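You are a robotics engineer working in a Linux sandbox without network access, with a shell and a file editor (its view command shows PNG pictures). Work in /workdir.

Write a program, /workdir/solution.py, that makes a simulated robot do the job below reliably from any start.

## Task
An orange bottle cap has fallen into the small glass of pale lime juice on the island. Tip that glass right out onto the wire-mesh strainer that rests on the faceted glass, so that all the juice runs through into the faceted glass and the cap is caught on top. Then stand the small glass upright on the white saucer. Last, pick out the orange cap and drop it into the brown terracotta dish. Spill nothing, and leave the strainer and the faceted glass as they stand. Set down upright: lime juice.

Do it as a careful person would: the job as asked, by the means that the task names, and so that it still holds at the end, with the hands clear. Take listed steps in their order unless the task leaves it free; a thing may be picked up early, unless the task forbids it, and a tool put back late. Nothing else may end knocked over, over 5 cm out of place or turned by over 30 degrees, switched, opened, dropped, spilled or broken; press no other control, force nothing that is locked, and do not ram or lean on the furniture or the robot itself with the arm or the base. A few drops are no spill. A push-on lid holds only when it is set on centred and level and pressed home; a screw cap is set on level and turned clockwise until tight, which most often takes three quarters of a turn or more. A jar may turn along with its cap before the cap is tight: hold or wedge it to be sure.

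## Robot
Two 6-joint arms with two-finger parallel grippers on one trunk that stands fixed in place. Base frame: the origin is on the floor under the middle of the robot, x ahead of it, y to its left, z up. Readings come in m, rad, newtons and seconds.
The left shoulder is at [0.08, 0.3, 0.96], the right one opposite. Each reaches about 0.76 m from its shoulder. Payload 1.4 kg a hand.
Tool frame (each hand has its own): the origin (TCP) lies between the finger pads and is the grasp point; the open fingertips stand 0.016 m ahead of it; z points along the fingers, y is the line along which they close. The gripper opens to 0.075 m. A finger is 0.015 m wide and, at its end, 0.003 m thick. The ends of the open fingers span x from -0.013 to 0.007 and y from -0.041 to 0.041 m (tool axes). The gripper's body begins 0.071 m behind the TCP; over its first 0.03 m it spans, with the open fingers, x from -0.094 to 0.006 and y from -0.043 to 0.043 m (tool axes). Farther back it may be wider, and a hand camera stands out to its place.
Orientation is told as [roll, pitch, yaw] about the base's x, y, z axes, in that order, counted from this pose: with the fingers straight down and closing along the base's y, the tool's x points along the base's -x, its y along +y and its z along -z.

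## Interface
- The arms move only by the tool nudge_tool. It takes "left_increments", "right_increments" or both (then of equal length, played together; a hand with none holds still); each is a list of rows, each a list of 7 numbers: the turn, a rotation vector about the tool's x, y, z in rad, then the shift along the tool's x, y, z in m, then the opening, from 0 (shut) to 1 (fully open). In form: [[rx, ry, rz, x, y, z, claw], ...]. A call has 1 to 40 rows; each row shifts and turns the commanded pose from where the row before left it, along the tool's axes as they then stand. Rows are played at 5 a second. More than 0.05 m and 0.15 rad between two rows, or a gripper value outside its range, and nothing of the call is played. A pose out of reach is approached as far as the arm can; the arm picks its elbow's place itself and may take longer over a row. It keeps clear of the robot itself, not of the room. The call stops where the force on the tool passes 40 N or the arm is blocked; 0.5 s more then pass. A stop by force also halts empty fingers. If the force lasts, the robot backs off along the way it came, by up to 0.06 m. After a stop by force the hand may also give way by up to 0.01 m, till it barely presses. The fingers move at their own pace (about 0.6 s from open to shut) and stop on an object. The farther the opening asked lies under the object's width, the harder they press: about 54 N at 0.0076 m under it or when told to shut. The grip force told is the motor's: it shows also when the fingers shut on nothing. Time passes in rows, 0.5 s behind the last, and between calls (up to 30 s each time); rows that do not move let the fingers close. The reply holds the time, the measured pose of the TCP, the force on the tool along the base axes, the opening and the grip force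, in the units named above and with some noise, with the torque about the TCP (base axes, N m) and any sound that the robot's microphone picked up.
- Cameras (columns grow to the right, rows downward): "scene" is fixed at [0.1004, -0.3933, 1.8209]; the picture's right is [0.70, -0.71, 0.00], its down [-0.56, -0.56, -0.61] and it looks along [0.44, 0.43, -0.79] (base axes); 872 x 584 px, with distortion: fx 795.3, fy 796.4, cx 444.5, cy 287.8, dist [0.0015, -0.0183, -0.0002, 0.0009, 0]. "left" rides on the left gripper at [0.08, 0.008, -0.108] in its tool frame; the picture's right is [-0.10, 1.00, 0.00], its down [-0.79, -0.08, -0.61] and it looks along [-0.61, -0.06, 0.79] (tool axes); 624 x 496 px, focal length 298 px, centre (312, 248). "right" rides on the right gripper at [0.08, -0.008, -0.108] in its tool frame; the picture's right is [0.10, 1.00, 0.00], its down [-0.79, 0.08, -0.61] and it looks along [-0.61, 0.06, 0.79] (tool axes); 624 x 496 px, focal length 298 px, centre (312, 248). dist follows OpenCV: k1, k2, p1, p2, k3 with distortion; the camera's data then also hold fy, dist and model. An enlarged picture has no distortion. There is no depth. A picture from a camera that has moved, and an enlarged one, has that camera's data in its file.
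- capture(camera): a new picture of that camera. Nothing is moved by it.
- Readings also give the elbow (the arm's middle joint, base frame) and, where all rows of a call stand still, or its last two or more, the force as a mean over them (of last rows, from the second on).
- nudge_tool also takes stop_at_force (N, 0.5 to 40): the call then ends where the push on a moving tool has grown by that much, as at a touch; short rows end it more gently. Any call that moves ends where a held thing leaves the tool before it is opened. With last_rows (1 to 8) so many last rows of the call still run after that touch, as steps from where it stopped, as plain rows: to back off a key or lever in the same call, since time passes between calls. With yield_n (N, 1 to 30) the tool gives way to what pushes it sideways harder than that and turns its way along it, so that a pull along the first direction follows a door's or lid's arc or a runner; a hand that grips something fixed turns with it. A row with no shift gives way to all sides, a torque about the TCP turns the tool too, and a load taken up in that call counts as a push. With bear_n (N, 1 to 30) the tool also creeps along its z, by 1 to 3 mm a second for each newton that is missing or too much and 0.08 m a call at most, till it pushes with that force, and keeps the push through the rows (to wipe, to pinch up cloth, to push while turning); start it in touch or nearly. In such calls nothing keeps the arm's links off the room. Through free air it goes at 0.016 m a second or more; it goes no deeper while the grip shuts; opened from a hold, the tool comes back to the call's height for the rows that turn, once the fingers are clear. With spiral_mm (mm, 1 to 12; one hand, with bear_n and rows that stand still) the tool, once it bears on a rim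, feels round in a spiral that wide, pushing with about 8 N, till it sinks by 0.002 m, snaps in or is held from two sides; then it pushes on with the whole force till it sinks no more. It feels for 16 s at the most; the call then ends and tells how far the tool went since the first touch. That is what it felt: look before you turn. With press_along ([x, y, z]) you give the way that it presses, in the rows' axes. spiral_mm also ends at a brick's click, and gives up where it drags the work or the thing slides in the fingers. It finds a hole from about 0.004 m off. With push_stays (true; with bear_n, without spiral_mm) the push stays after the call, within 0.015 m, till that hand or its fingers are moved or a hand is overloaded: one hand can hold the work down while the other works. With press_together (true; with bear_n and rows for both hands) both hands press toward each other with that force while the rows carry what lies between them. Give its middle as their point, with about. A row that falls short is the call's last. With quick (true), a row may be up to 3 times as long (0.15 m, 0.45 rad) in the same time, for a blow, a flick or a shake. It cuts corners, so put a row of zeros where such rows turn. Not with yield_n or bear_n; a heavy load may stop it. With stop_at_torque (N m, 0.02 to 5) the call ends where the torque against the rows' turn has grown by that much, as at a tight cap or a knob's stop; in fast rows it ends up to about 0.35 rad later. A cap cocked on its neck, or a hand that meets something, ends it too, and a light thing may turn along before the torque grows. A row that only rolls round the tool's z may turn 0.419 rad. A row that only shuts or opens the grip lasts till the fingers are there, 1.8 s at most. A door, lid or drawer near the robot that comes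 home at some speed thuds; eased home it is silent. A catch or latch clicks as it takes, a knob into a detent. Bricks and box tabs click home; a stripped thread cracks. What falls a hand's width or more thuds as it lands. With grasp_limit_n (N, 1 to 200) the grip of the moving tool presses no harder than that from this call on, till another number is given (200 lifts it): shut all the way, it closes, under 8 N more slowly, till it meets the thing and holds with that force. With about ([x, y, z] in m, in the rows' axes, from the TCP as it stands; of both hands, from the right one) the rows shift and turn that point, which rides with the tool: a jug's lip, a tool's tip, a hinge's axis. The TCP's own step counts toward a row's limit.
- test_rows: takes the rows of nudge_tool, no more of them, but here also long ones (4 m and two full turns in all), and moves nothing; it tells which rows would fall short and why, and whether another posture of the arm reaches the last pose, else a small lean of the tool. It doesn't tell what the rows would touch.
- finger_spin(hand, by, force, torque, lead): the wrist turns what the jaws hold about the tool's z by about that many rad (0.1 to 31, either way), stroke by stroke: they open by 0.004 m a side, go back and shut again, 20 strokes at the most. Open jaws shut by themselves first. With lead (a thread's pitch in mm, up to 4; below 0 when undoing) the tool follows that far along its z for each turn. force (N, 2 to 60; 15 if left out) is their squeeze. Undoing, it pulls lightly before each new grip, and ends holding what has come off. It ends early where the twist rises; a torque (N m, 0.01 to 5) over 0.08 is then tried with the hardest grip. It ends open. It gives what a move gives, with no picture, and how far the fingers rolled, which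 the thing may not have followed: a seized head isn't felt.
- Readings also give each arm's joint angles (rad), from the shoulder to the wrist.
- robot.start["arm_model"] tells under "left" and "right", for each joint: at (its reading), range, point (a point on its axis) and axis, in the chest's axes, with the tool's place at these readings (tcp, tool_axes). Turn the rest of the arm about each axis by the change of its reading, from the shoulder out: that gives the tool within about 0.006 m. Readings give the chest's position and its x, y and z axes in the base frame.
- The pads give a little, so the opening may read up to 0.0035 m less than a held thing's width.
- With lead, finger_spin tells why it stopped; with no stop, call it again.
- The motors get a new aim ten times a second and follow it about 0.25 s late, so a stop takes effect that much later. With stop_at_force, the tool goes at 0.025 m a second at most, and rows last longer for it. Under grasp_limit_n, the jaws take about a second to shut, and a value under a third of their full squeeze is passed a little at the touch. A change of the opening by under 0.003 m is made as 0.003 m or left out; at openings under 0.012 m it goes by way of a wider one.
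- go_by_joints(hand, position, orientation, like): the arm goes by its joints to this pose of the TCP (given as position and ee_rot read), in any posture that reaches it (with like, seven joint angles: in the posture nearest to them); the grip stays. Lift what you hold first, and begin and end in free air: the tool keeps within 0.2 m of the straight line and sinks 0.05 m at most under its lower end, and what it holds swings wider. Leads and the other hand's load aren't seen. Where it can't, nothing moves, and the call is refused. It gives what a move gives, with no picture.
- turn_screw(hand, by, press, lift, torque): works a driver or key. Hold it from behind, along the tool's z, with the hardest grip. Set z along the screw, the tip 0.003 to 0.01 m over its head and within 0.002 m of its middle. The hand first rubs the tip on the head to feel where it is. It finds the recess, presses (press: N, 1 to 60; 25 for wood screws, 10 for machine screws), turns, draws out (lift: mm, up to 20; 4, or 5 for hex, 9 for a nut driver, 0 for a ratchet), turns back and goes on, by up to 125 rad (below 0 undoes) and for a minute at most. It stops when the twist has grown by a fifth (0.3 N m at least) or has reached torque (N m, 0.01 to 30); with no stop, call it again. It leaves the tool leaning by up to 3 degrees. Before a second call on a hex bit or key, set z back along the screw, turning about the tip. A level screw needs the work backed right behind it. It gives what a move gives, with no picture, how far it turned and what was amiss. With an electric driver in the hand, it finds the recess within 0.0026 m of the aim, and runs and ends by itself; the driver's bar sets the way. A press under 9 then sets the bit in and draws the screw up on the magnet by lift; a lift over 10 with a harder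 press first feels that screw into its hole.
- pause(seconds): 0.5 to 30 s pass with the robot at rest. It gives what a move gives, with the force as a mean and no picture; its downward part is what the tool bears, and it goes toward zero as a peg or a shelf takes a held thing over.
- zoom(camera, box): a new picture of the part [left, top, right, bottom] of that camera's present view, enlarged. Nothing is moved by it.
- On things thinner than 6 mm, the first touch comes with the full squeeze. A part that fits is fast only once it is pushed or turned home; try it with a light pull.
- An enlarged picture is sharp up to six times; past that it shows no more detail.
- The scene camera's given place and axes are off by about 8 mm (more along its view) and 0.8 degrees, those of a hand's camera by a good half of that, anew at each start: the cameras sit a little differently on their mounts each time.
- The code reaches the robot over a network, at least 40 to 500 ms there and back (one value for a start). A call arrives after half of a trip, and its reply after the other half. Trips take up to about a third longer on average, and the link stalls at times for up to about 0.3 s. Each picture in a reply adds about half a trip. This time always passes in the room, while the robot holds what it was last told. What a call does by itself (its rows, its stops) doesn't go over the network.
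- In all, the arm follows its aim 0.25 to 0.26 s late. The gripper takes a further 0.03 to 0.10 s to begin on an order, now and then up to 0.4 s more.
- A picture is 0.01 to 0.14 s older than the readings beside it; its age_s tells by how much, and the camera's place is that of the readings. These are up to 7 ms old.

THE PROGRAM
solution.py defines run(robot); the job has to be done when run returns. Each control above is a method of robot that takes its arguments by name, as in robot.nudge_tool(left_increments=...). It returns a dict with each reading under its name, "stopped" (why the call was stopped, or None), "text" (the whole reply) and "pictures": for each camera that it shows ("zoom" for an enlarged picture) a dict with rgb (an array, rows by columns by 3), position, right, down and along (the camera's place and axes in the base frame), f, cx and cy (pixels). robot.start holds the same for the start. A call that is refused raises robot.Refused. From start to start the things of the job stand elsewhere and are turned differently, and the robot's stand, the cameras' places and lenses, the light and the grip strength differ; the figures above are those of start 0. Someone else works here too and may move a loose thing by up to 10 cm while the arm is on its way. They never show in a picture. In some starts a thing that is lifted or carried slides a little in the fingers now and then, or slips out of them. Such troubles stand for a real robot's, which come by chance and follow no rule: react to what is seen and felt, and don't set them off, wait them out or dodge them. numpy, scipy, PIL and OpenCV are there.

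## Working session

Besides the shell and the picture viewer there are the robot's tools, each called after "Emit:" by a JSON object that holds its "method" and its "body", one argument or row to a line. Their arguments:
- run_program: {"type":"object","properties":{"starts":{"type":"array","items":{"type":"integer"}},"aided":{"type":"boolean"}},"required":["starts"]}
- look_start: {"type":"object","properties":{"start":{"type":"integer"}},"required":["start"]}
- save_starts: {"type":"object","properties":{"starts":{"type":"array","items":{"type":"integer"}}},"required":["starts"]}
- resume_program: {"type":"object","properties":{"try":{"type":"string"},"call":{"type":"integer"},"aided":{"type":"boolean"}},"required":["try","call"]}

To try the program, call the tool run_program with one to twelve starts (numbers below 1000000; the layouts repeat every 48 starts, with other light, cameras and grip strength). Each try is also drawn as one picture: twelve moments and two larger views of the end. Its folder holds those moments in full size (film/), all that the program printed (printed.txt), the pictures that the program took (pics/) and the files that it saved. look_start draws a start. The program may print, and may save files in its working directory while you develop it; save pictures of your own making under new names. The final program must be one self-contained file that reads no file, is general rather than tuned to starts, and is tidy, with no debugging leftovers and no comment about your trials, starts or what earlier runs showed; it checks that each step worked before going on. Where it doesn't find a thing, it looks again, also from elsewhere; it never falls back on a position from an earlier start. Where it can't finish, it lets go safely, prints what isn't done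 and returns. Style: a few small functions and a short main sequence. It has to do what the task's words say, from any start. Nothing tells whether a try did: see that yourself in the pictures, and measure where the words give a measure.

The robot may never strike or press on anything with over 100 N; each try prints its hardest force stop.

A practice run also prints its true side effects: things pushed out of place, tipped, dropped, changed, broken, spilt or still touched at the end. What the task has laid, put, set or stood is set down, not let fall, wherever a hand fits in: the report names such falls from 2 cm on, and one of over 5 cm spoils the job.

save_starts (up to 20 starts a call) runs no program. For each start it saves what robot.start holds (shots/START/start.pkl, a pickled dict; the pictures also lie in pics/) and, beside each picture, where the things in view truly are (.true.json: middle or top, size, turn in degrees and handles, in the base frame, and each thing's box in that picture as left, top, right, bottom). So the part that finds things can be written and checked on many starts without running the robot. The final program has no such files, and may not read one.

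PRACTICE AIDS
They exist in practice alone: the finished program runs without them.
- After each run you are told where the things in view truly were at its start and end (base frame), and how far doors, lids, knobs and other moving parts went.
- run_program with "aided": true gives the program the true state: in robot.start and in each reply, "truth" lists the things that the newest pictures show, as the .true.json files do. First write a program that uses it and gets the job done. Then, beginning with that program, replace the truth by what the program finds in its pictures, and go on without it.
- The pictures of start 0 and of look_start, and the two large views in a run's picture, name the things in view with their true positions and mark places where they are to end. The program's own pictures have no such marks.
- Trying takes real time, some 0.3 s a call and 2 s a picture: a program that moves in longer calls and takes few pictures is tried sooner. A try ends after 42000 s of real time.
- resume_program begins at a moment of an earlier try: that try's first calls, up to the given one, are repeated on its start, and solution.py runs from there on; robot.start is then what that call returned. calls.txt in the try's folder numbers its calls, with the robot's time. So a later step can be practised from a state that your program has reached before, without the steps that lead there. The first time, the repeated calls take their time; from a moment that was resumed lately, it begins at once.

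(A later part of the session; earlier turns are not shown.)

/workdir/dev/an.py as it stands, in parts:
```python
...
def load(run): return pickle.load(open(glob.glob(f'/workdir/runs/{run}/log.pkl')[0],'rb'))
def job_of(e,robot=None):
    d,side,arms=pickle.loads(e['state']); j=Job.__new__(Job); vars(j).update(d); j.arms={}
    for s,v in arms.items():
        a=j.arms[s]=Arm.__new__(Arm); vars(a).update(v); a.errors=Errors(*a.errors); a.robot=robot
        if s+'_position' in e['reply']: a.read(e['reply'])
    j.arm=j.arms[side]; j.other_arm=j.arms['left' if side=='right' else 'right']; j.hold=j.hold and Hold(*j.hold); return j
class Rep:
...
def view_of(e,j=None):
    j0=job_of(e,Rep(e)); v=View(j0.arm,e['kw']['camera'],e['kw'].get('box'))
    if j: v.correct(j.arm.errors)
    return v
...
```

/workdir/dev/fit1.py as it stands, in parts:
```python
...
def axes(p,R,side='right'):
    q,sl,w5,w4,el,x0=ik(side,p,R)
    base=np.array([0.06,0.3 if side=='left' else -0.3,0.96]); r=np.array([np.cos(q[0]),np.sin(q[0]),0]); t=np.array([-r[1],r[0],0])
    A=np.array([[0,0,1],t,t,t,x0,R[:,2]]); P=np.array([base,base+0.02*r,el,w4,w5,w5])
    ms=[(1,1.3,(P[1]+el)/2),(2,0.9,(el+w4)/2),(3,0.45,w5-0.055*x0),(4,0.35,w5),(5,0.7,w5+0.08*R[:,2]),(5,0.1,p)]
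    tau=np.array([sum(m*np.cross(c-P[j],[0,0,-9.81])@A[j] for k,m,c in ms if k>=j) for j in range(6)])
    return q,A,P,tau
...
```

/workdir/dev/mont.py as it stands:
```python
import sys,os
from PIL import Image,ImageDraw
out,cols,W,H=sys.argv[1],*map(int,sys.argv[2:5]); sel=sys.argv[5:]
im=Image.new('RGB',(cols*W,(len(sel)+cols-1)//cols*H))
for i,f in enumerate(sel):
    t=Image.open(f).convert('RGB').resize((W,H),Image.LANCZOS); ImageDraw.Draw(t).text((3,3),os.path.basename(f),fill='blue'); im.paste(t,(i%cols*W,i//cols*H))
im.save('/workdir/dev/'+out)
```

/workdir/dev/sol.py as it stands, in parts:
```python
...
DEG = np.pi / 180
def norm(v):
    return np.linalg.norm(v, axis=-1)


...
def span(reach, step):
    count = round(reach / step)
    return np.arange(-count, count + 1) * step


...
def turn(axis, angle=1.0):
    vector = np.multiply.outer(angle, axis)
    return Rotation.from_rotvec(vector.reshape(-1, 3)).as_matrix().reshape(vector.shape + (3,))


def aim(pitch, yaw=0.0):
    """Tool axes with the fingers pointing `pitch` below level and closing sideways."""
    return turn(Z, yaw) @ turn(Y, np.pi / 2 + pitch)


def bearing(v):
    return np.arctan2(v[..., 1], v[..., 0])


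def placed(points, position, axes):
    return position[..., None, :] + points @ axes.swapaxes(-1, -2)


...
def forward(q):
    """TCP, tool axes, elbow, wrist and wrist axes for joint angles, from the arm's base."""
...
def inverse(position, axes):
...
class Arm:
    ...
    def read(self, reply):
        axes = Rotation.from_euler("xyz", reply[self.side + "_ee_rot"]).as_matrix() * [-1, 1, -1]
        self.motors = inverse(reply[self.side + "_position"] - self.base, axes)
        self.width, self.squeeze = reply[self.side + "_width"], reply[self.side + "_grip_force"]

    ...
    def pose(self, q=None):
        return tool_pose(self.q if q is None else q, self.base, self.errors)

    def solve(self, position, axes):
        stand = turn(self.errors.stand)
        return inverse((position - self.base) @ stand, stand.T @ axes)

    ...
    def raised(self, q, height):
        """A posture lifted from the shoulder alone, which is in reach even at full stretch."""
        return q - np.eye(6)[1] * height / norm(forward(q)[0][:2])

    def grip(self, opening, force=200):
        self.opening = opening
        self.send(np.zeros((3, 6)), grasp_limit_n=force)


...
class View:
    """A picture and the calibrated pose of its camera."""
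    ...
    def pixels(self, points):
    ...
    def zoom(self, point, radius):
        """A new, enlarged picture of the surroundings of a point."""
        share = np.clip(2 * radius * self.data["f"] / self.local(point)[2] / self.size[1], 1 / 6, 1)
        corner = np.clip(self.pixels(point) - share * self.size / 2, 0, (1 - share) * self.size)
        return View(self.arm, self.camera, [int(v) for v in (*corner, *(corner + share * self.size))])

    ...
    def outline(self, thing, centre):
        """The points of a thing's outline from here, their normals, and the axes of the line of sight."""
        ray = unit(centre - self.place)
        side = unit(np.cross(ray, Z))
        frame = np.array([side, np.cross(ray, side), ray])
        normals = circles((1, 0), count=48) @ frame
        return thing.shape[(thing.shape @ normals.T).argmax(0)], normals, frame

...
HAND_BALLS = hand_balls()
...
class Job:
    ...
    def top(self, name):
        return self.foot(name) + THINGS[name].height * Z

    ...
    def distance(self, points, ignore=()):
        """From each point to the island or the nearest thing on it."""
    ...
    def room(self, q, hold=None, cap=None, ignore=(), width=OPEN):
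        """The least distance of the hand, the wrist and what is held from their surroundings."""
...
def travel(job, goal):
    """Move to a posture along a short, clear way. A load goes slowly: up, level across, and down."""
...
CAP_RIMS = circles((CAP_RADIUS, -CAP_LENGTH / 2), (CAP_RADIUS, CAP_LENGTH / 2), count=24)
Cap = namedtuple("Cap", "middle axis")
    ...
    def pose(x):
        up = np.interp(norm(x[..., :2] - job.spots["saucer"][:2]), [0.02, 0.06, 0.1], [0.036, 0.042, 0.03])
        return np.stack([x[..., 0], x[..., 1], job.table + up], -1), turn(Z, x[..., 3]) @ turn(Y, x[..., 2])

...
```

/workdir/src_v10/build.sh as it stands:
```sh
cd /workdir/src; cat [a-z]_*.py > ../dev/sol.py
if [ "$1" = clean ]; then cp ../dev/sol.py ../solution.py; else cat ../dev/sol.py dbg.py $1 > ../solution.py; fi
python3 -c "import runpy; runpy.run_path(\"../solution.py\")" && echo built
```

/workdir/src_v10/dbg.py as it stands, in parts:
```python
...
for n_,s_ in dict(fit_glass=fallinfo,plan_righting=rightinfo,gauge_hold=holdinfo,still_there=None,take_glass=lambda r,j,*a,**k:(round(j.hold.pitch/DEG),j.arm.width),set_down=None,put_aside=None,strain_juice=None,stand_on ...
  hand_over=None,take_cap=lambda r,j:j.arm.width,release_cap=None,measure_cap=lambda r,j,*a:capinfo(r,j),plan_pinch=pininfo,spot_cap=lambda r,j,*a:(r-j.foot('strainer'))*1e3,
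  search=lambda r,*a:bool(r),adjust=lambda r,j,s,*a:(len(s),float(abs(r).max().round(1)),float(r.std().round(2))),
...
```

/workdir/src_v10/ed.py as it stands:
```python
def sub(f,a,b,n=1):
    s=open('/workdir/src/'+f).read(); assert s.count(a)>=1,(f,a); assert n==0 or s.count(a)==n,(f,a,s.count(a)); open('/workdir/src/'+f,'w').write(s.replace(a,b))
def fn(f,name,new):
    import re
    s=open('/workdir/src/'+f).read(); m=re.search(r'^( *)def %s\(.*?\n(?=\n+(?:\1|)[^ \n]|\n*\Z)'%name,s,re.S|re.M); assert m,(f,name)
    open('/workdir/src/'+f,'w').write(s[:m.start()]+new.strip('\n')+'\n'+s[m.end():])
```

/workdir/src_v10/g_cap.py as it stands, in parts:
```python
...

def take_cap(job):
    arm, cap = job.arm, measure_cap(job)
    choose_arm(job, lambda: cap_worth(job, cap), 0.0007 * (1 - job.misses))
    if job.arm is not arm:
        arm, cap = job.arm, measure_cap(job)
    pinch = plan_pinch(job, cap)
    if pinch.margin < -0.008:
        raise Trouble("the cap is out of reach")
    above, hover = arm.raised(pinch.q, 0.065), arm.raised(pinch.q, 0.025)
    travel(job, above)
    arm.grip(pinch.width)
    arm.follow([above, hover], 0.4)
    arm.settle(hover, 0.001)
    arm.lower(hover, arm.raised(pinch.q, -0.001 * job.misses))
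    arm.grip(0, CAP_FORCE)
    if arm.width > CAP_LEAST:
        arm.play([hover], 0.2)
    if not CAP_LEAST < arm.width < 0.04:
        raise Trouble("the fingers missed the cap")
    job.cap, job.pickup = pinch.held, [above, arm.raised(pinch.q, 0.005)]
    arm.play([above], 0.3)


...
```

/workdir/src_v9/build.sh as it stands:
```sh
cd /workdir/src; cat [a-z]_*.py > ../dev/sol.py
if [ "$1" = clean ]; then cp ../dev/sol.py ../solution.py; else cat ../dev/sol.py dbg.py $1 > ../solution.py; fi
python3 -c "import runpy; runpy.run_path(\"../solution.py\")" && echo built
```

View /workdir/dev/m.png

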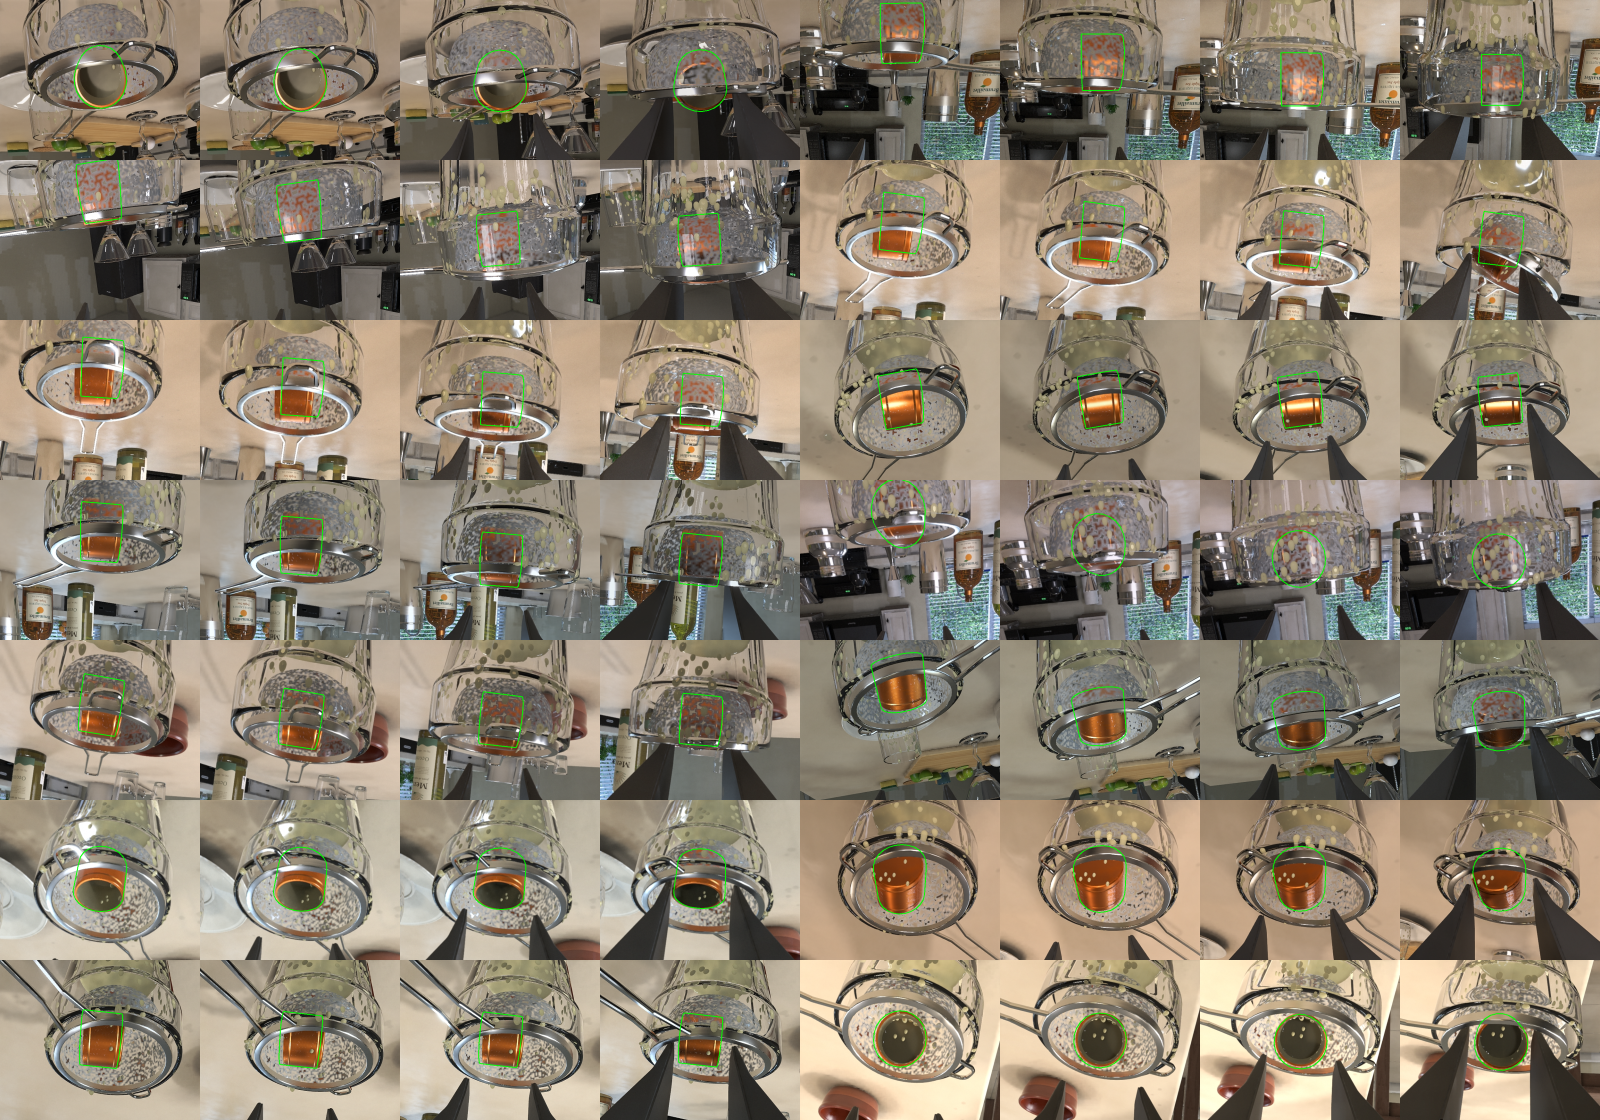

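```bash
cd /workdir/dev; cat > lu2.py <<'E'
from an import *
D=pickle.load(open('lu.pkl','rb'))
def shift(v,cap,y,th,k):
    rims=placed(CAP_RIMS,cap.middle,aim(-np.arcsin(cap.axis[2]),bearing(cap.axis))); m=np.clip(v.layers['orange']/th,0,1)
    def cover(s):
        hull=cv2.convexHull(v.pixels(rims+s*y).astype(np.int32))
        return cv2.mean(m,cv2.fillConvexPoly(np.zeros(m.shape,np.uint8),hull,1))[0]-k*abs(s)
    return max(span(0.008,0.0004),key=cover)
for name,es,b,a,rep in D:
    o=name
    for th,k in((0.5,4),(0.15,4)):
      for e in es[:2]:
        j=job_of(e); v=view_of(e); cap=Cap(*j.dbg[0]); p,R=j.arm.pose(j.dbg[1]); y=R[:,1]
        o+=' | %4.1f %4.1f %4.1f'%tuple(1e3*(shift(v,Cap(cap.middle+d*y,cap.axis),y,th,k)+d) for d in(-0.004,0,0.004))
    print(o)
E
python lu2.py
```

```text
1043 |  0.4  0.4  0.4 |  0.4  0.4  2.0 |  0.4  0.4  0.4 |  0.4  0.4  2.0
1058 |  1.2  1.2  1.6 |  0.4  0.4  0.8 |  1.2  1.2  1.6 |  0.4  0.4  0.8
1080 | -2.4 -0.8 -0.8 | -1.6 -0.8 -0.8 | -1.6 -1.2 -1.2 | -1.6 -1.2 -1.2
1093 | -4.4 -4.4 -4.0 | -4.4 -4.4 -4.0 | -4.4 -4.4 -4.0 | -4.4 -4.4 -4.0
1093 | -4.4 -4.4 -4.0 | -4.0 -4.0 -4.0 | -4.4 -4.4 -4.0 | -4.0 -4.0 -4.0
1094 | -0.8 -0.8 -0.8 | -1.2 -1.2 -1.2 | -0.8 -0.8 -0.8 | -1.2 -1.2 -1.2
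1100 |  0.4  0.4  0.8 |  0.8  0.8  1.2 |  0.4  0.4  0.8 |  0.8  0.8  0.8
1100 |  0.4  0.4  4.0 | -2.8  0.0  4.0 |  0.4  0.4  4.0 | -2.8  0.4  3.2
1105 |  1.6  1.6  2.0 |  2.0  2.0  2.0 |  1.6  1.6  2.0 |  2.0  2.0  2.0
1106 | -0.4  0.0  0.4 |  0.0  0.0  1.2 | -0.4  0.0  0.4 |  0.0  0.0  1.2
1107 |  0.8  0.8  0.8 |  0.8  0.8  1.2 |  0.8  0.8  0.8 |  0.8  0.8  1.2
1108 | -1.6 -1.6 -1.6 | -1.6 -1.2 -1.2 | -1.6 -1.2 -1.2 | -1.6 -1.2 -1.2
1109 |  1.6  1.6  1.6 |  2.0  2.0  2.4 |  1.6  1.6  1.6 |  2.0  2.0  2.4
1110 |  0.8  0.8  0.8 |  0.8  0.8  0.8 |  0.8  0.8  0.8 |  0.8  0.8  0.8
```

```bash
cd /workdir/dev; cat > t9.py <<'E'
import glob,json,numpy as np,cv2
R=[]
for d in sorted(glob.glob('/workdir/runs/0[5-7]*_start1???')):
    best=-9
    for f in sorted(glob.glob(d+'/pics/*_right.png')+glob.glob(d+'/pics/*_left.png'))[-3:]:
        b,g,r=np.moveaxis(cv2.imread(f)[:250,150:470].astype(np.float32),-1,0)
        best=max(best,np.percentile(np.minimum((r-1.3*g)/16,(g-1.1*b)/22),75))
    R.append((round(float(best),2),d[14:]))
print(len(R),sorted(R)[::-1][:10])
E
python t9.py
```

```text
123 [(0.12, '050_start1020'), (-0.08, '058_start1047'), (-0.24, '061_start1047'), (-0.28, '065_start1095'), (-0.32, '051_start1029'), (-0.39, '064_start1084'), (-0.39, '062_start1068'), (-0.42, '050_start1013'), (-0.49, '050_start1017'), (-0.51, '062_start1060')]
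```

```bash
cd /workdir/src && cat > /tmp/e3.py <<'E'
from ed import *
sub('g_cap.py','''def take_cap(job):''','''def line_up(job, cap, q):
    """A posture moved sideways by as much as the cap, seen from just above it, lies off its expected outline."""
    def cover(shift):
        hull = cv2.convexHull(view.pixels(rims + shift * axes[:, 1]).astype(np.int32))
        return (cv2.fillConvexPoly(0 * orange, hull, 1) & orange).sum() / cv2.contourArea(hull) - 4 * abs(shift)

    view, (position, axes) = View(job.arm, job.arm.side).zoom(cap.middle, 0.05), job.arm.pose(q)
    orange = (view.layers["orange"] > 0.3).astype(np.uint8)
    rims = placed(CAP_RIMS, cap.middle, aim(np.arctan2(-cap.axis[2], norm(cap.axis[:2])), bearing(cap.axis)))
    return job.arm.solve(position + max(span(0.008, 0.0004), key=cover) * axes[:, 1], axes)


def take_cap(job):''')
sub('g_cap.py','''    above, hover = arm.raised(pinch.q, 0.065), arm.raised(pinch.q, 0.025)
    travel(job, above)
    arm.grip(pinch.width)
''','''    above = arm.raised(pinch.q, 0.065)
    travel(job, above)
    arm.grip(pinch.width)
    goal = line_up(job, cap, pinch.q)
    hover = arm.raised(goal, 0.025)
''')
sub('g_cap.py','arm.raised(pinch.q, -0.001 * job.misses)','arm.raised(goal, -0.001 * job.misses)')
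sub('g_cap.py','arm.raised(pinch.q, 0.005)','arm.raised(goal, 0.005)')
sub('dbg.py','hand_over=None,','hand_over=None,line_up=lambda r,j,c,q:round((j.arm.pose(r)[0]-j.arm.pose(q)[0])@j.arm.pose(q)[1][:,1]*1e3,1),')
E
PYTHONPATH=. python /tmp/e3.py && sh build.sh && cd ../dev && python - <<'E'
from an import *
o=[]
for name,es,b,a,rep in pickle.load(open('lu.pkl','rb')):
    e=es[0]; j=job_of(e,Rep(e)); cap=Cap(*j.dbg[0]); q=j.dbg[1]
    e['reply']['pictures'][j.arm.side]=e['reply']['pictures']['zoom']
    r=line_up(j,cap,q); o.append('%s %.1f (dq %.3f)'%(name,(j.arm.pose(r)[0]-j.arm.pose(q)[0])@j.arm.pose(q)[1][:,1]*1e3,abs(r-q).max()))
print('; '.join(o))
E
```

```text
built
1043 0.4 (dq 0.001); 1058 1.2 (dq 0.013); 1080 -0.8 (dq 0.005); 1093 -4.4 (dq 0.019); 1093 -4.4 (dq 0.020); 1094 -0.8 (dq 0.004); 1100 0.4 (dq 0.003); 1100 0.4 (dq 0.001); 1105 1.6 (dq 0.012); 1106 -0.0 (dq 0.000); 1107 0.8 (dq 0.003); 1108 -1.2 (dq 0.002); 1109 1.6 (dq 0.003); 1110 0.8 (dq 0.004)
```

Emit:
{"method": "run_program", "body": {
  "starts": [1093,1100,1111,1112,1113,1114,1115,1116,1117,1118,1119,1120],
  "aided": true
}}

```text
start 1093: the program ran to its end; ended at 423 s after 210 calls; force stops 0; side effects: none; picture: runs/072_start1093/film.png
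truly, at the start (base frame, m): lime juice glass middle [0.521, -0.231, 0.954], turned -86.0 degrees; faceted glass middle [0.57, 0.025, 0.963], turned -119.0 degrees; salt saucer top [0.651, -0.195, 0.924], turned -88.0 degrees; bottle cap middle [0.521, -0.231, 0.935], turned -86.0 degrees; terracotta dish middle [0.484, 0.215, 0.937], turned -57.0 degrees; saucer middle [0.651, -0.195, 0.928], turned -88.0 degrees; tea strainer middle [0.619, 0.025, 1.009], turned -179.0 degrees; top left island unit drawer middle [0.637, 0.558, 0.78], slid to 0.0 (shut 0.0, open 0.475); right middle island unit door middle [0.486, -0.177, 0.51], turned to 0.0 degrees (shut 0.0, open 108.0); left middle island unit door middle [0.467, 0.11, 0.51], turned to 0.0 degrees (shut 0.0, open 108.0)
truly, at the end (base frame, m): lime juice glass middle [0.651, -0.191, 0.96], turned -74.0 degrees; faceted glass middle [0.57, 0.025, 0.963], turned -119.0 degrees; bottle cap middle [0.494, 0.229, 0.939], turned 46.0 degrees; terracotta dish middle [0.484, 0.215, 0.937], turned -57.0 degrees
truly, parts that move: top left island unit drawer slides from 0 (shut) to 475 (open) mm: 0 at the start, 0 to 0 on the way, 0 at the end; right middle island unit door turns from 0 (shut) to 108 (open) degrees: 0 at the start, 0 to 0 on the way, 0 at the end; left middle island unit door turns from 0 (shut) to 108 (open) degrees: 0 at the start, 0 to 0 on the way, 0 at the end
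Trouble: the glass slid down in the fingers.

start 1100: the program ran to its end; ended at 482 s after 275 calls; force stops 0; side effects: none; picture: runs/072_start1100/film.png
truly, at the start (base frame, m): lime juice glass middle [0.501, -0.258, 0.962], turned -128.0 degrees; faceted glass middle [0.65, -0.08, 0.971], turned -164.0 degrees; salt saucer top [0.555, -0.459, 0.932], turned -100.0 degrees; bottle cap middle [0.501, -0.258, 0.944], turned -128.0 degrees; terracotta dish middle [0.811, 0.132, 0.946], turned 40.0 degrees; saucer middle [0.555, -0.459, 0.936], turned -100.0 degrees; lime half middle [0.502, -0.783, 0.956], turned -48.0 degrees; lime half middle [0.549, -0.748, 0.956], turned -128.0 degrees
truly, at the end (base frame, m): lime juice glass middle [0.557, -0.458, 0.968], turned -113.0 degrees; faceted glass middle [0.65, -0.08, 0.971], turned -164.0 degrees; salt saucer top [0.555, -0.459, 0.932], turned -100.0 degrees; bottle cap middle [0.809, 0.131, 0.948], turned 165.0 degrees; terracotta dish middle [0.811, 0.132, 0.946], turned 40.0 degrees; saucer middle [0.555, -0.459, 0.936], turned -100.0 degrees; sponge middle [0.344, -0.847, 0.942]; lime half middle [0.502, -0.783, 0.956], turned -48.0 degrees
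truly, parts that move: right middle island unit door turns from 0 (shut) to 108 (open) degrees: 0 at the start, 0 to 0 on the way, 0 at the end; right island unit drawer slides from 0 (shut) to 475 (open) mm: 0 at the start, 0 to 0 on the way, 0 at the end
Trouble: stopped in row 9 (right hand): the held thing left the tool; the commanded pose is now the measured one.

start 1111: the program ran to its end; ended at 286 s after 162 calls; force stops 0; side effects: none; picture: runs/072_start1111/film.png
truly, at the start (base frame, m): lime juice glass middle [0.556, -0.275, 0.953], turned -88.0 degrees; faceted glass middle [0.571, -0.023, 0.962], turned -132.0 degrees; salt saucer top [0.683, -0.237, 0.923], turned 99.0 degrees; terracotta dish middle [0.618, 0.17, 0.936], turned -73.0 degrees; saucer middle [0.683, -0.237, 0.927], turned 99.0 degrees; tea strainer middle [0.618, -0.034, 1.008], turned 168.0 degrees; top left island unit drawer middle [0.701, 0.51, 0.779], slid to 0.0 (shut 0.0, open 0.475); right middle island unit door middle [0.523, -0.22, 0.509], turned to 0.0 degrees (shut 0.0, open 108.0)
truly, at the end (base frame, m): lime juice glass middle [0.684, -0.237, 0.959], turned -93.0 degrees; faceted glass middle [0.571, -0.023, 0.962], turned -132.0 degrees; salt saucer top [0.683, -0.237, 0.923], turned 99.0 degrees; bottle cap middle [0.601, 0.166, 0.938], turned 41.0 degrees; terracotta dish middle [0.618, 0.17, 0.936], turned -73.0 degrees
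truly, parts that move: top left island unit drawer slides from 0 (shut) to 475 (open) mm: 0 at the start, 0 to 0 on the way, 0 at the end; right middle island unit door turns from 0 (shut) to 108 (open) degrees: 0 at the start, 0 to 0 on the way, 0 at the end

start 1112: the program ran to its end; ended at 304 s after 154 calls; force stops 0; side effects: none; picture: runs/072_start1112/film.png
truly, at the start (base frame, m): lime juice glass middle [0.534, -0.251, 0.962], turned -90.0 degrees; faceted glass middle [0.608, -0.048, 0.971], turned -8.0 degrees; salt saucer top [0.706, -0.238, 0.933], turned -92.0 degrees; bottle cap middle [0.534, -0.251, 0.944], turned -90.0 degrees; terracotta dish middle [0.614, 0.23, 0.946], turned 76.0 degrees; saucer middle [0.706, -0.238, 0.936], turned -92.0 degrees; tea strainer middle [0.59, -0.003, 1.018], turned -69.0 degrees; right middle island unit door middle [0.503, -0.196, 0.519], turned to 0.0 degrees (shut 0.0, open 108.0)
truly, at the end (base frame, m): lime juice glass middle [0.704, -0.237, 0.969], turned -90.0 degrees; faceted glass middle [0.608, -0.048, 0.971], turned -8.0 degrees; bottle cap middle [0.615, 0.211, 0.948], turned -118.0 degrees; terracotta dish middle [0.614, 0.23, 0.946], turned 76.0 degrees
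truly, parts that move: right middle island unit door turns from 0 (shut) to 108 (open) degrees: 0 at the start, 0 to 0 on the way, 0 at the end; right island unit drawer slides from 0 (shut) to 475 (open) mm: 0 at the start, 0 to 0 on the way, 0 at the end; top left island unit drawer slides from 0 (shut) to 475 (open) mm: 0 at the start, 0 to 0 on the way, 0 at the end

start 1113: the program ran to its end; ended at 731 s after 347 calls; force stops 0; side effects: none; picture: runs/072_start1113/film.png
truly, at the start (base frame, m): lime juice glass middle [0.532, -0.257, 0.95], turned -90.0 degrees; faceted glass middle [0.564, -0.164, 0.959], turned -82.0 degrees; salt saucer top [0.702, -0.33, 0.92], turned 92.0 degrees; terracotta dish middle [0.633, 0.253, 0.933], turned 30.0 degrees; tea strainer middle [0.603, -0.134, 1.005], turned -143.0 degrees; saucer middle [0.702, -0.33, 0.924], turned 92.0 degrees; right middle island unit door middle [0.5, -0.201, 0.506], turned to 0.0 degrees (shut 0.0, open 108.0)
truly, at the end (base frame, m): lime juice glass middle [0.706, -0.329, 0.956], turned -131.0 degrees; faceted glass middle [0.564, -0.164, 0.959], turned -83.0 degrees; salt saucer top [0.708, -0.332, 0.92], turned 92.0 degrees; bottle cap middle [0.621, 0.256, 0.936], turned -18.0 degrees; terracotta dish middle [0.633, 0.253, 0.933], turned 30.0 degrees
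truly, parts that move: right middle island unit door turns from 0 (shut) to 108 (open) degrees: 0 at the start, 0 to 0 on the way, 0 at the end
Trouble: stopped in row 9 (right hand): the held thing left the tool; the commanded pose is now the measured one.
Trouble: stopped in row 33 (right hand): the held thing left the tool; the commanded pose is now the measured one.

start 1114: the program ran to its end; ended at 336 s after 166 calls; force stops 0; side effects: none; picture: runs/072_start1114/film.png
truly, at the start (base frame, m): lime juice glass middle [0.573, -0.271, 0.953], turned -88.0 degrees; faceted glass middle [0.529, -0.035, 0.962], turned -119.0 degrees; salt saucer top [0.745, -0.223, 0.923], turned 134.0 degrees; bottle cap middle [0.573, -0.271, 0.935], turned -88.0 degrees; terracotta dish middle [0.642, 0.201, 0.936], turned 178.0 degrees; tea strainer middle [0.577, -0.035, 1.008], turned -179.0 degrees; saucer middle [0.745, -0.223, 0.927], turned 134.0 degrees; top left island unit drawer middle [0.71, 0.515, 0.779], slid to 0.0 (shut 0.0, open 0.475); right middle island unit door middle [0.54, -0.216, 0.509], turned to 0.0 degrees (shut 0.0, open 108.0)
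truly, at the end (base frame, m): lime juice glass middle [0.743, -0.223, 0.959], turned -92.0 degrees; faceted glass middle [0.529, -0.035, 0.962], turned -119.0 degrees; bottle cap middle [0.642, 0.185, 0.935], turned 66.0 degrees; terracotta dish middle [0.642, 0.201, 0.936], turned 178.0 degrees
truly, parts that move: top left island unit drawer slides from 0 (shut) to 475 (open) mm: 0 at the start, 0 to 0 on the way, 0 at the end; right middle island unit door turns from 0 (shut) to 108 (open) degrees: 0 at the start, 0 to 0 on the way, 0 at the end

start 1115: the program ran to its end; ended at 440 s after 210 calls; force stops 0; side effects: none; picture: runs/072_start1115/film.png
truly, at the start (base frame, m): lime juice glass middle [0.463, -0.283, 0.962], turned -90.0 degrees; faceted glass middle [0.554, -0.049, 0.971], turned 162.0 degrees; salt saucer top [0.624, -0.391, 0.933], turned 66.0 degrees; terracotta dish middle [0.606, 0.182, 0.946], turned -78.0 degrees; top left island unit drawer middle [0.625, 0.498, 0.789], slid to 0.0 (shut 0.0, open 0.475); right island unit drawer middle [0.633, -0.662, 0.79], slid to 0.0 (shut 0.0, open 0.475); saucer middle [0.624, -0.391, 0.936], turned 66.0 degrees; second left island unit drawer middle [0.625, 0.498, 0.644], slid to 0.0 (shut 0.0, open 0.475)
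truly, at the end (base frame, m): lime juice glass middle [0.622, -0.39, 0.969], turned -104.0 degrees; faceted glass middle [0.554, -0.049, 0.971], turned 162.0 degrees; salt saucer top [0.624, -0.391, 0.933], turned 66.0 degrees; bottle cap middle [0.618, 0.182, 0.944], turned -161.0 degrees; terracotta dish middle [0.606, 0.182, 0.946], turned -78.0 degrees
truly, parts that move: top left island unit drawer slides from 0 (shut) to 475 (open) mm: 0 at the start, 0 to 0 on the way, 0 at the end; right island unit drawer slides from 0 (shut) to 475 (open) mm: 0 at the start, 0 to 0 on the way, 0 at the end; second left island unit drawer slides from 0 (shut) to 475 (open) mm: 0 at the start, 0 to 0 on the way, 0 at the end; right middle island unit door turns from 0 (shut) to 108 (open) degrees: 0 at the start, 0 to 0 on the way, 0 at the end

start 1116: the program ran to its end; ended at 304 s after 170 calls; force stops 0; side effects: none; picture: runs/072_start1116/film.png
truly, at the start (base frame, m): lime juice glass middle [0.437, -0.125, 0.956], turned -96.0 degrees; faceted glass middle [0.447, 0.203, 0.965], turned 16.0 degrees; salt saucer top [0.626, -0.055, 0.926], turned -115.0 degrees; terracotta dish middle [0.6, 0.169, 0.94], turned -67.0 degrees; tea strainer middle [0.412, 0.237, 1.011], turned -44.0 degrees; right island unit drawer middle [0.563, -0.521, 0.783], slid to 0.0 (shut 0.0, open 0.475)
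truly, at the end (base frame, m): lime juice glass middle [0.625, -0.053, 0.962], turned -88.0 degrees; faceted glass middle [0.447, 0.203, 0.965], turned 16.0 degrees; salt saucer top [0.626, -0.055, 0.926], turned -115.0 degrees; bottle cap middle [0.612, 0.183, 0.942], turned 44.0 degrees; terracotta dish middle [0.6, 0.169, 0.94], turned -67.0 degrees; tea strainer middle [0.411, 0.238, 1.011], turned -44.0 degrees
truly, parts that move: right island unit drawer slides from 0 (shut) to 475 (open) mm: 0 at the start, 0 to 0 on the way, 0 at the end; right middle island unit door turns from 0 (shut) to 108 (open) degrees: 0 at the start, 0 to 0 on the way, 0 at the end

start 1117: the program ran to its end; ended at 282 s after 151 calls; force stops 0; side effects: juice cup tipped; spilled 29 ml or g; juice cup was pushed out of place; fine strainer was pushed out of place; fine strainer was to be left alone; something was spilt; picture: runs/072_start1117/film.png
truly, at the start (base frame, m): lime juice glass middle [0.411, -0.111, 0.961], turned -88.0 degrees; faceted glass middle [0.468, 0.029, 0.97], turned -6.0 degrees; salt saucer top [0.569, -0.212, 0.931], turned 93.0 degrees; terracotta dish middle [0.534, 0.24, 0.944], turned 50.0 degrees; tea strainer middle [0.449, 0.073, 1.016], turned -66.0 degrees; saucer middle [0.569, -0.212, 0.935], turned 93.0 degrees; right island unit drawer middle [0.593, -0.485, 0.788], slid to 0.0 (shut 0.0, open 0.475)
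truly, at the end (base frame, m): lime juice glass middle [0.568, -0.212, 0.967], turned -95.0 degrees; faceted glass middle [0.492, -0.042, 0.961], turned 19.0 degrees; salt saucer top [0.569, -0.213, 0.931], turned 93.0 degrees; bottle cap middle [0.547, 0.254, 0.946], turned -128.0 degrees; terracotta dish middle [0.534, 0.24, 0.944], turned 50.0 degrees
truly, parts that move: right island unit drawer slides from 0 (shut) to 475 (open) mm: 0 at the start, 0 to 0 on the way, 0 at the end; right middle island unit door turns from 0 (shut) to 108 (open) degrees: 0 at the start, 0 to 0 on the way, 0 at the end

start 1118: the program ran to its end; ended at 353 s after 169 calls; force stops 0; side effects: none; picture: runs/072_start1118/film.png
truly, at the start (base frame, m): lime juice glass middle [0.483, -0.259, 0.946], turned -88.0 degrees; faceted glass middle [0.459, -0.004, 0.955], turned -135.0 degrees; salt saucer top [0.627, -0.319, 0.917], turned 171.0 degrees; bottle cap middle [0.483, -0.259, 0.928], turned -88.0 degrees; terracotta dish middle [0.609, 0.098, 0.93], turned 135.0 degrees; saucer middle [0.627, -0.319, 0.92], turned 171.0 degrees; tea strainer middle [0.506, -0.017, 1.002], turned 165.0 degrees; top left island unit drawer middle [0.619, 0.527, 0.773], slid to 0.0 (shut 0.0, open 0.475); right middle island unit door middle [0.449, -0.205, 0.503], turned to 0.0 degrees (shut 0.0, open 108.0)
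truly, at the end (base frame, m): lime juice glass middle [0.627, -0.318, 0.953], turned -95.0 degrees; faceted glass middle [0.459, -0.004, 0.955], turned -135.0 degrees; bottle cap middle [0.609, 0.1, 0.933], turned 12.0 degrees; terracotta dish middle [0.609, 0.098, 0.93], turned 135.0 degrees
truly, parts that move: top left island unit drawer slides from 0 (shut) to 475 (open) mm: 0 at the start, 0 to 0 on the way, 0 at the end; right middle island unit door turns from 0 (shut) to 108 (open) degrees: 0 at the start, 0 to 0 on the way, 0 at the end

start 1119: the program ran to its end; ended at 351 s after 199 calls; force stops 0; side effects: none; picture: runs/072_start1119/film.png
truly, at the start (base frame, m): lime juice glass middle [0.417, -0.143, 0.948], turned -88.0 degrees; faceted glass middle [0.427, 0.034, 0.957], turned 137.0 degrees; salt saucer top [0.582, -0.229, 0.919], turned -103.0 degrees; terracotta dish middle [0.504, 0.226, 0.932], turned 16.0 degrees; tea strainer middle [0.416, -0.013, 1.004], turned 77.0 degrees; saucer middle [0.582, -0.229, 0.922], turned -103.0 degrees; right island unit drawer middle [0.597, -0.518, 0.776], slid to 0.0 (shut 0.0, open 0.475)
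truly, at the end (base frame, m): lime juice glass middle [0.581, -0.229, 0.955], turned -145.0 degrees; faceted glass middle [0.427, 0.034, 0.957], turned 137.0 degrees; salt saucer top [0.582, -0.229, 0.919], turned -103.0 degrees; bottle cap middle [0.514, 0.238, 0.93], turned -151.0 degrees; terracotta dish middle [0.504, 0.226, 0.932], turned 16.0 degrees
truly, parts that move: right island unit drawer slides from 0 (shut) to 475 (open) mm: 0 at the start, 0 to 0 on the way, 0 at the end; right middle island unit door turns from 0 (shut) to 108 (open) degrees: 0 at the start, 0 to 0 on the way, 0 at the end

start 1120: the program ran to its end; ended at 344 s after 202 calls; force stops 0; side effects: none; picture: runs/072_start1120/film.png
truly, at the start (base frame, m): lime juice glass middle [0.471, -0.253, 0.965], turned -83.0 degrees; faceted glass middle [0.424, -0.114, 0.974], turned 88.0 degrees; salt saucer top [0.643, -0.221, 0.935], turned -85.0 degrees; bottle cap middle [0.471, -0.253, 0.947], turned -83.0 degrees; terracotta dish middle [0.531, 0.136, 0.949], turned -24.0 degrees; tea strainer middle [0.381, -0.137, 1.02], turned 28.0 degrees; saucer middle [0.643, -0.221, 0.939], turned -85.0 degrees; top left island unit drawer middle [0.547, 0.542, 0.792], slid to 0.0 (shut 0.0, open 0.475); shot glass middle [0.622, 0.606, 0.959], turned -83.0 degrees; right middle island unit door middle [0.434, -0.201, 0.521], turned to 0.0 degrees (shut 0.0, open 108.0)
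truly, at the end (base frame, m): lime juice glass middle [0.645, -0.221, 0.971], turned -94.0 degrees; faceted glass middle [0.424, -0.114, 0.974], turned 88.0 degrees; bottle cap middle [0.544, 0.149, 0.951], turned 46.0 degrees; terracotta dish middle [0.531, 0.136, 0.949], turned -24.0 degrees
truly, parts that move: top left island unit drawer slides from 0 (shut) to 475 (open) mm: 0 at the start, 0 to 0 on the way, 0 at the end; right middle island unit door turns from 0 (shut) to 108 (open) degrees: 0 at the start, 0 to 0 on the way, 0 at the end
Trouble: stopped in row 2 (right hand): the held thing left the tool; the commanded pose is now the measured one.
```

```bash
cd /workdir/runs; for d in 072*; do echo -n "${d#072_start}: "; grep -E 'line_up|take_cap' $d/dbg.txt | cut -d' ' -f3- | tr '\n' ';'; echo; done; cd ../dev; python t6.py '072*'; rm -rf ../src_v11; cp -r ../src ../src_v11
```

```text
1093: line_up -2.0;take_cap 0.023;
1100: line_up 1.2;take_cap 0.0198;line_up -0.0;take_cap 0.023;
1111: line_up 1.6;take_cap 0.0231;
1112: line_up 0.4;take_cap 0.023;
1113: line_up -0.4;take_cap 0.023;
1114: line_up 0.4;take_cap 0.0233;
1115: line_up -0.4;take_cap 0.0311;
1116: line_up 0.0;take_cap 0.023;
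1117: line_up 0.4;take_cap 0.023;
1118: line_up -0.0;take_cap 0.0234;
1119: line_up 0.8;take_cap 0.0313;
1120: line_up 0.0;take_cap 0.0232;

13 rms measure 0.8 arm 1.3 total 1.3
l 3 [ 0.1 -0.1] [0.6 1.4] 1.6
r 10 [-0.7  0.8] [0.5 1.1] 1.2
```

```bash
cd /workdir/dev; grep -v adjust ../runs/072_start1117/dbg.txt | tail -14 | cut -c1-170; python - <<'E'
from an import *
L=load('072_start1117'); last=None
for e in L:
    T=e['truth']; f=T.get('faceted glass'); s=T.get('tea strainer')
    cur=f and (f['centre'],f['tilt'])
    if f and cur!=last: print(e['n'],e['stack'],cur,s and (s['centre'],s['tilt'],s['yaw'])); last=cur
E
```

```text
[108 202s] search saucer True
[108 202s] stand_on_saucer None
[112 202s] spot_cap dish [ 7.5  8.9 77. ]
[114 202s] spot_cap strainer [ 7.2  9.9 77. ]
[123 225s] measure_cap at [ 0.8  5.8 75.7] axis 1 el 0 true [ 1.  6. 77.] axis 2 tilt 90
[123 225s] plan_pinch left margin 4.3 w 33.3 held [ 9.9  0.  17.2] pitch 48 tilt 0 skew 0
[123 225s] plan_pinch right margin 5.0 w 35.6 held [ 9.1 -0.  16.6] pitch 47 tilt -2 skew 2
[123 225s] plan_pinch right margin 5.0 w 35.6 held [ 9.1 -0.  16.6] pitch 47 tilt -2 skew 2
[128 240s] line_up 0.4
[133 249s] take_cap 0.023
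[139 262s] still_there dish True
[146 280s] release_cap None
[149 280s] search strainer True
[151 280s] spot_cap dish [ 57.9 372.6  21.5]
1 ['_run_module_as_main', '_run_code', 'play'] ([0.468, 0.029, 0.97], 0) None
144 ['release_cap', 'withdraw', 'travel', 'play'] ([0.492, -0.042, 0.961], 78) None
```

```bash
cd /workdir/dev; cat > t10.py <<'E'
from an import *
np.set_printoptions(precision=2)
L=load('072_start1117')
for e in L[131:147]:
    j=job_of(e)
    if e['call']=='nudge_tool': print(e['n'],e['stack'][-3:],j.arm.side,j.arm.q,j.arm.pose()[0].round(3).tolist(),len(list(e['kw'].values())[0]),[k[:4] for k in e['truth'] if k[:3] in('fac','tea')])
print({k:v.round(3).tolist() for k,v in j.spots.items()},j.handle/DEG,j.table)
E
python t10.py; ls ../runs/072_start1117/film; P=../runs/072_start1117; python mont.py m.png 2 640 430 $(ls $P/pics/*scene.png | tail -4 | head -2)
```

```text
132 ['move_cap', 'take_cap', 'play'] right [ 0.55  0.71  0.75  1.18 -0.6  -0.9 ] [0.464, 0.027, 1.033] 4 ['face', 'tea ']
133 ['move_cap', 'take_cap', 'play'] right [ 0.55  0.64  0.71  1.21 -0.6  -0.91] [0.458, 0.022, 1.078] 5 ['face', 'tea ']
134 ['approach', 'travel', 'play'] right [ 0.96  0.75  1.    0.18  0.09 -0.01] [0.45, 0.233, 1.043] 32 ['face', 'tea ']
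135 ['travel', 'settle', 'play'] right [ 0.85  1.01  0.56  0.37 -0.02 -0.04] [0.521, 0.222, 1.035] 7 ['face', 'tea ']
136 ['travel', 'settle', 'play'] right [ 0.85  1.03  0.52  0.4  -0.02 -0.04] [0.519, 0.225, 1.035] 1 ['face', 'tea ']
137 ['travel', 'settle', 'play'] right [ 0.85  1.05  0.46  0.43 -0.02 -0.04] [0.52, 0.225, 1.04] 1 ['face', 'tea ']
140 ['release_cap', 'follow', 'play'] right [ 0.84  1.12  0.51  0.41 -0.02 -0.05] [0.524, 0.225, 0.969] 6 ['face', 'tea ']
141 ['move_cap', 'release_cap', 'grip'] right [ 0.84  1.13  0.52  0.4  -0.02 -0.05] [0.525, 0.225, 0.967] 3 ['face', 'tea ']
142 ['move_cap', 'release_cap', 'play'] right [ 0.84  1.04  0.48  0.43 -0.03 -0.04] [0.522, 0.222, 1.037] 6 ['face', 'tea ']
143 ['move_cap', 'release_cap', 'grip'] right [ 0.84  1.04  0.48  0.43 -0.02 -0.05] [0.521, 0.223, 1.037] 3 ['face', 'tea ']
144 ['withdraw', 'travel', 'play'] right [-0.76 -0.15  1.4   1.17 -0.01 -0.  ] [0.292, -0.519, 1.149] 40 ['face']
145 ['withdraw', 'travel', 'play'] right [-1.   -0.34  1.54  1.28 -0.01  0.  ] [0.196, -0.511, 1.138] 6 ['face']
146 ['travel', 'settle', 'play'] right [-1.   -0.36  1.61  1.25 -0.01 -0.  ] [0.195, -0.51, 1.124] 2 ['face']
{'saucer': [0.568, -0.214, 0.0], 'strainer': [0.468, 0.028, 0.0], 'dish': [0.534, 0.239, 0.0], 'glass': [0.568, -0.214, 0.0]} 113.0 0.9198673814837977
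00_0s.png
01_12s.png
02_49s.png
03_72s.png
04_97s.png
05_128s.png
06_163s.png
07_191s.png
08_203s.png
09_205s.png
10_281s.png
11_282s.png
```

View /workdir/dev/m.png

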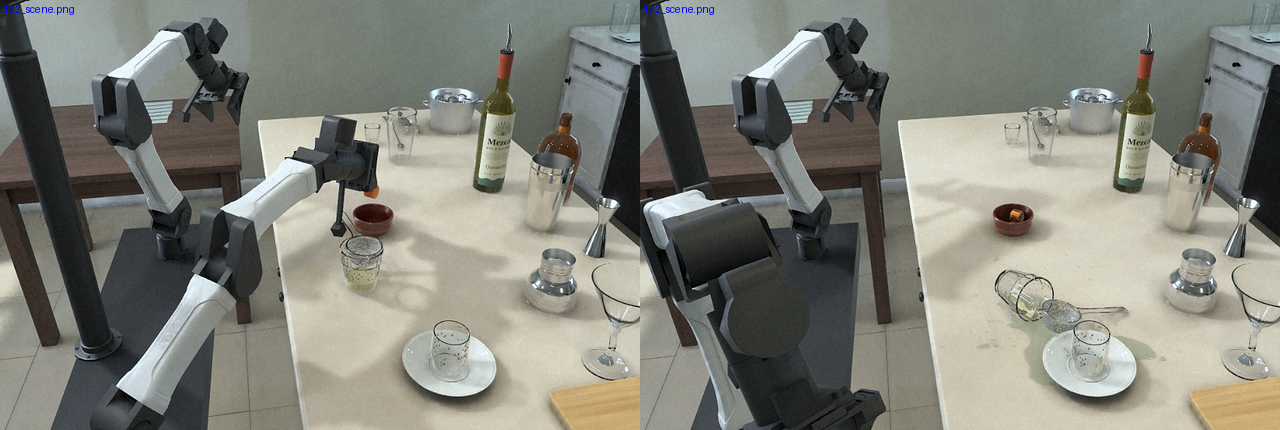

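```bash
cd /workdir/dev; cat > t11.py <<'E'
from an import *
np.set_printoptions(precision=2)
L=load('072_start1117'); j=job_of(L[143]); j.arm.read(L[142]['reply']); arm=j.arm
rows=np.array(L[143]['kw']['right_increments']); p,R=forward(arm.motors)[:2]; off=arm.q-arm.motors; Q=[arm.q]
for r in rows:
    p=p+R@r[3:6]; R=R@turn(r[:3]); Q.append(inverse(p,R)+off)
for i,q in enumerate(Q[:15]):
    b=HAND_BALLS; pts=placed(b[:,:3]+0.0375*np.outer(b[:,4],Y),*arm.pose(q)); d=j.distance(pts)-b[:,3]; k=d.argmin()
    print(i,q,'room %.0f'%(j.room(q)*1e3),'ball',k,'of',len(b),'camera-rim',((pts[-1]-j.top('strainer'))*1e3).round())
E
python t11.py
```

```text
0 [ 0.84  1.04  0.48  0.43 -0.02 -0.05] room -19 ball 122 of 123 camera-rim [-35.  85. -10.]
1 [ 0.84  1.04  0.48  0.43 -0.02 -0.05] room -19 ball 122 of 123 camera-rim [-35.  85. -10.]
2 [ 0.8   1.01  0.51  0.45 -0.02 -0.04] room -23 ball 122 of 123 camera-rim [-23.  63.  -5.]
3 [ 0.76  0.98  0.53  0.47 -0.02 -0.04] room -21 ball 122 of 123 camera-rim [-13.  42.   3.]
4 [ 0.72  0.95  0.56  0.49 -0.02 -0.04] room -8 ball 122 of 123 camera-rim [-4. 21. 10.]
5 [ 0.68  0.92  0.58  0.51 -0.02 -0.04] room 8 ball 122 of 123 camera-rim [ 4. -1. 18.]
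6 [ 0.64  0.89  0.61  0.52 -0.01 -0.04] room 2 ball 122 of 123 camera-rim [ 11. -22.  26.]
7 [ 0.6   0.86  0.63  0.54 -0.01 -0.04] room 9 ball 122 of 123 camera-rim [ 17. -44.  33.]
8 [ 0.56  0.83  0.65  0.56 -0.01 -0.04] room 24 ball 122 of 123 camera-rim [ 21. -66.  40.]
9 [ 0.52  0.8   0.68  0.58 -0.01 -0.04] room 44 ball 122 of 123 camera-rim [ 24. -87.  47.]
10 [ 0.48  0.77  0.7   0.6  -0.01 -0.04] room 65 ball 122 of 123 camera-rim [  26. -109.   54.]
11 [ 0.44  0.74  0.72  0.62 -0.01 -0.04] room 86 ball 122 of 123 camera-rim [  26. -130.   61.]
12 [ 0.4   0.71  0.75  0.64 -0.01 -0.04] room 95 ball 122 of 123 camera-rim [  26. -151.   68.]
13 [ 0.35  0.67  0.77  0.66 -0.   -0.03] room 89 ball 122 of 123 camera-rim [  24. -172.   74.]
14 [ 0.31  0.64  0.79  0.68 -0.   -0.03] room 88 ball 122 of 123 camera-rim [  21. -192.   80.]
```

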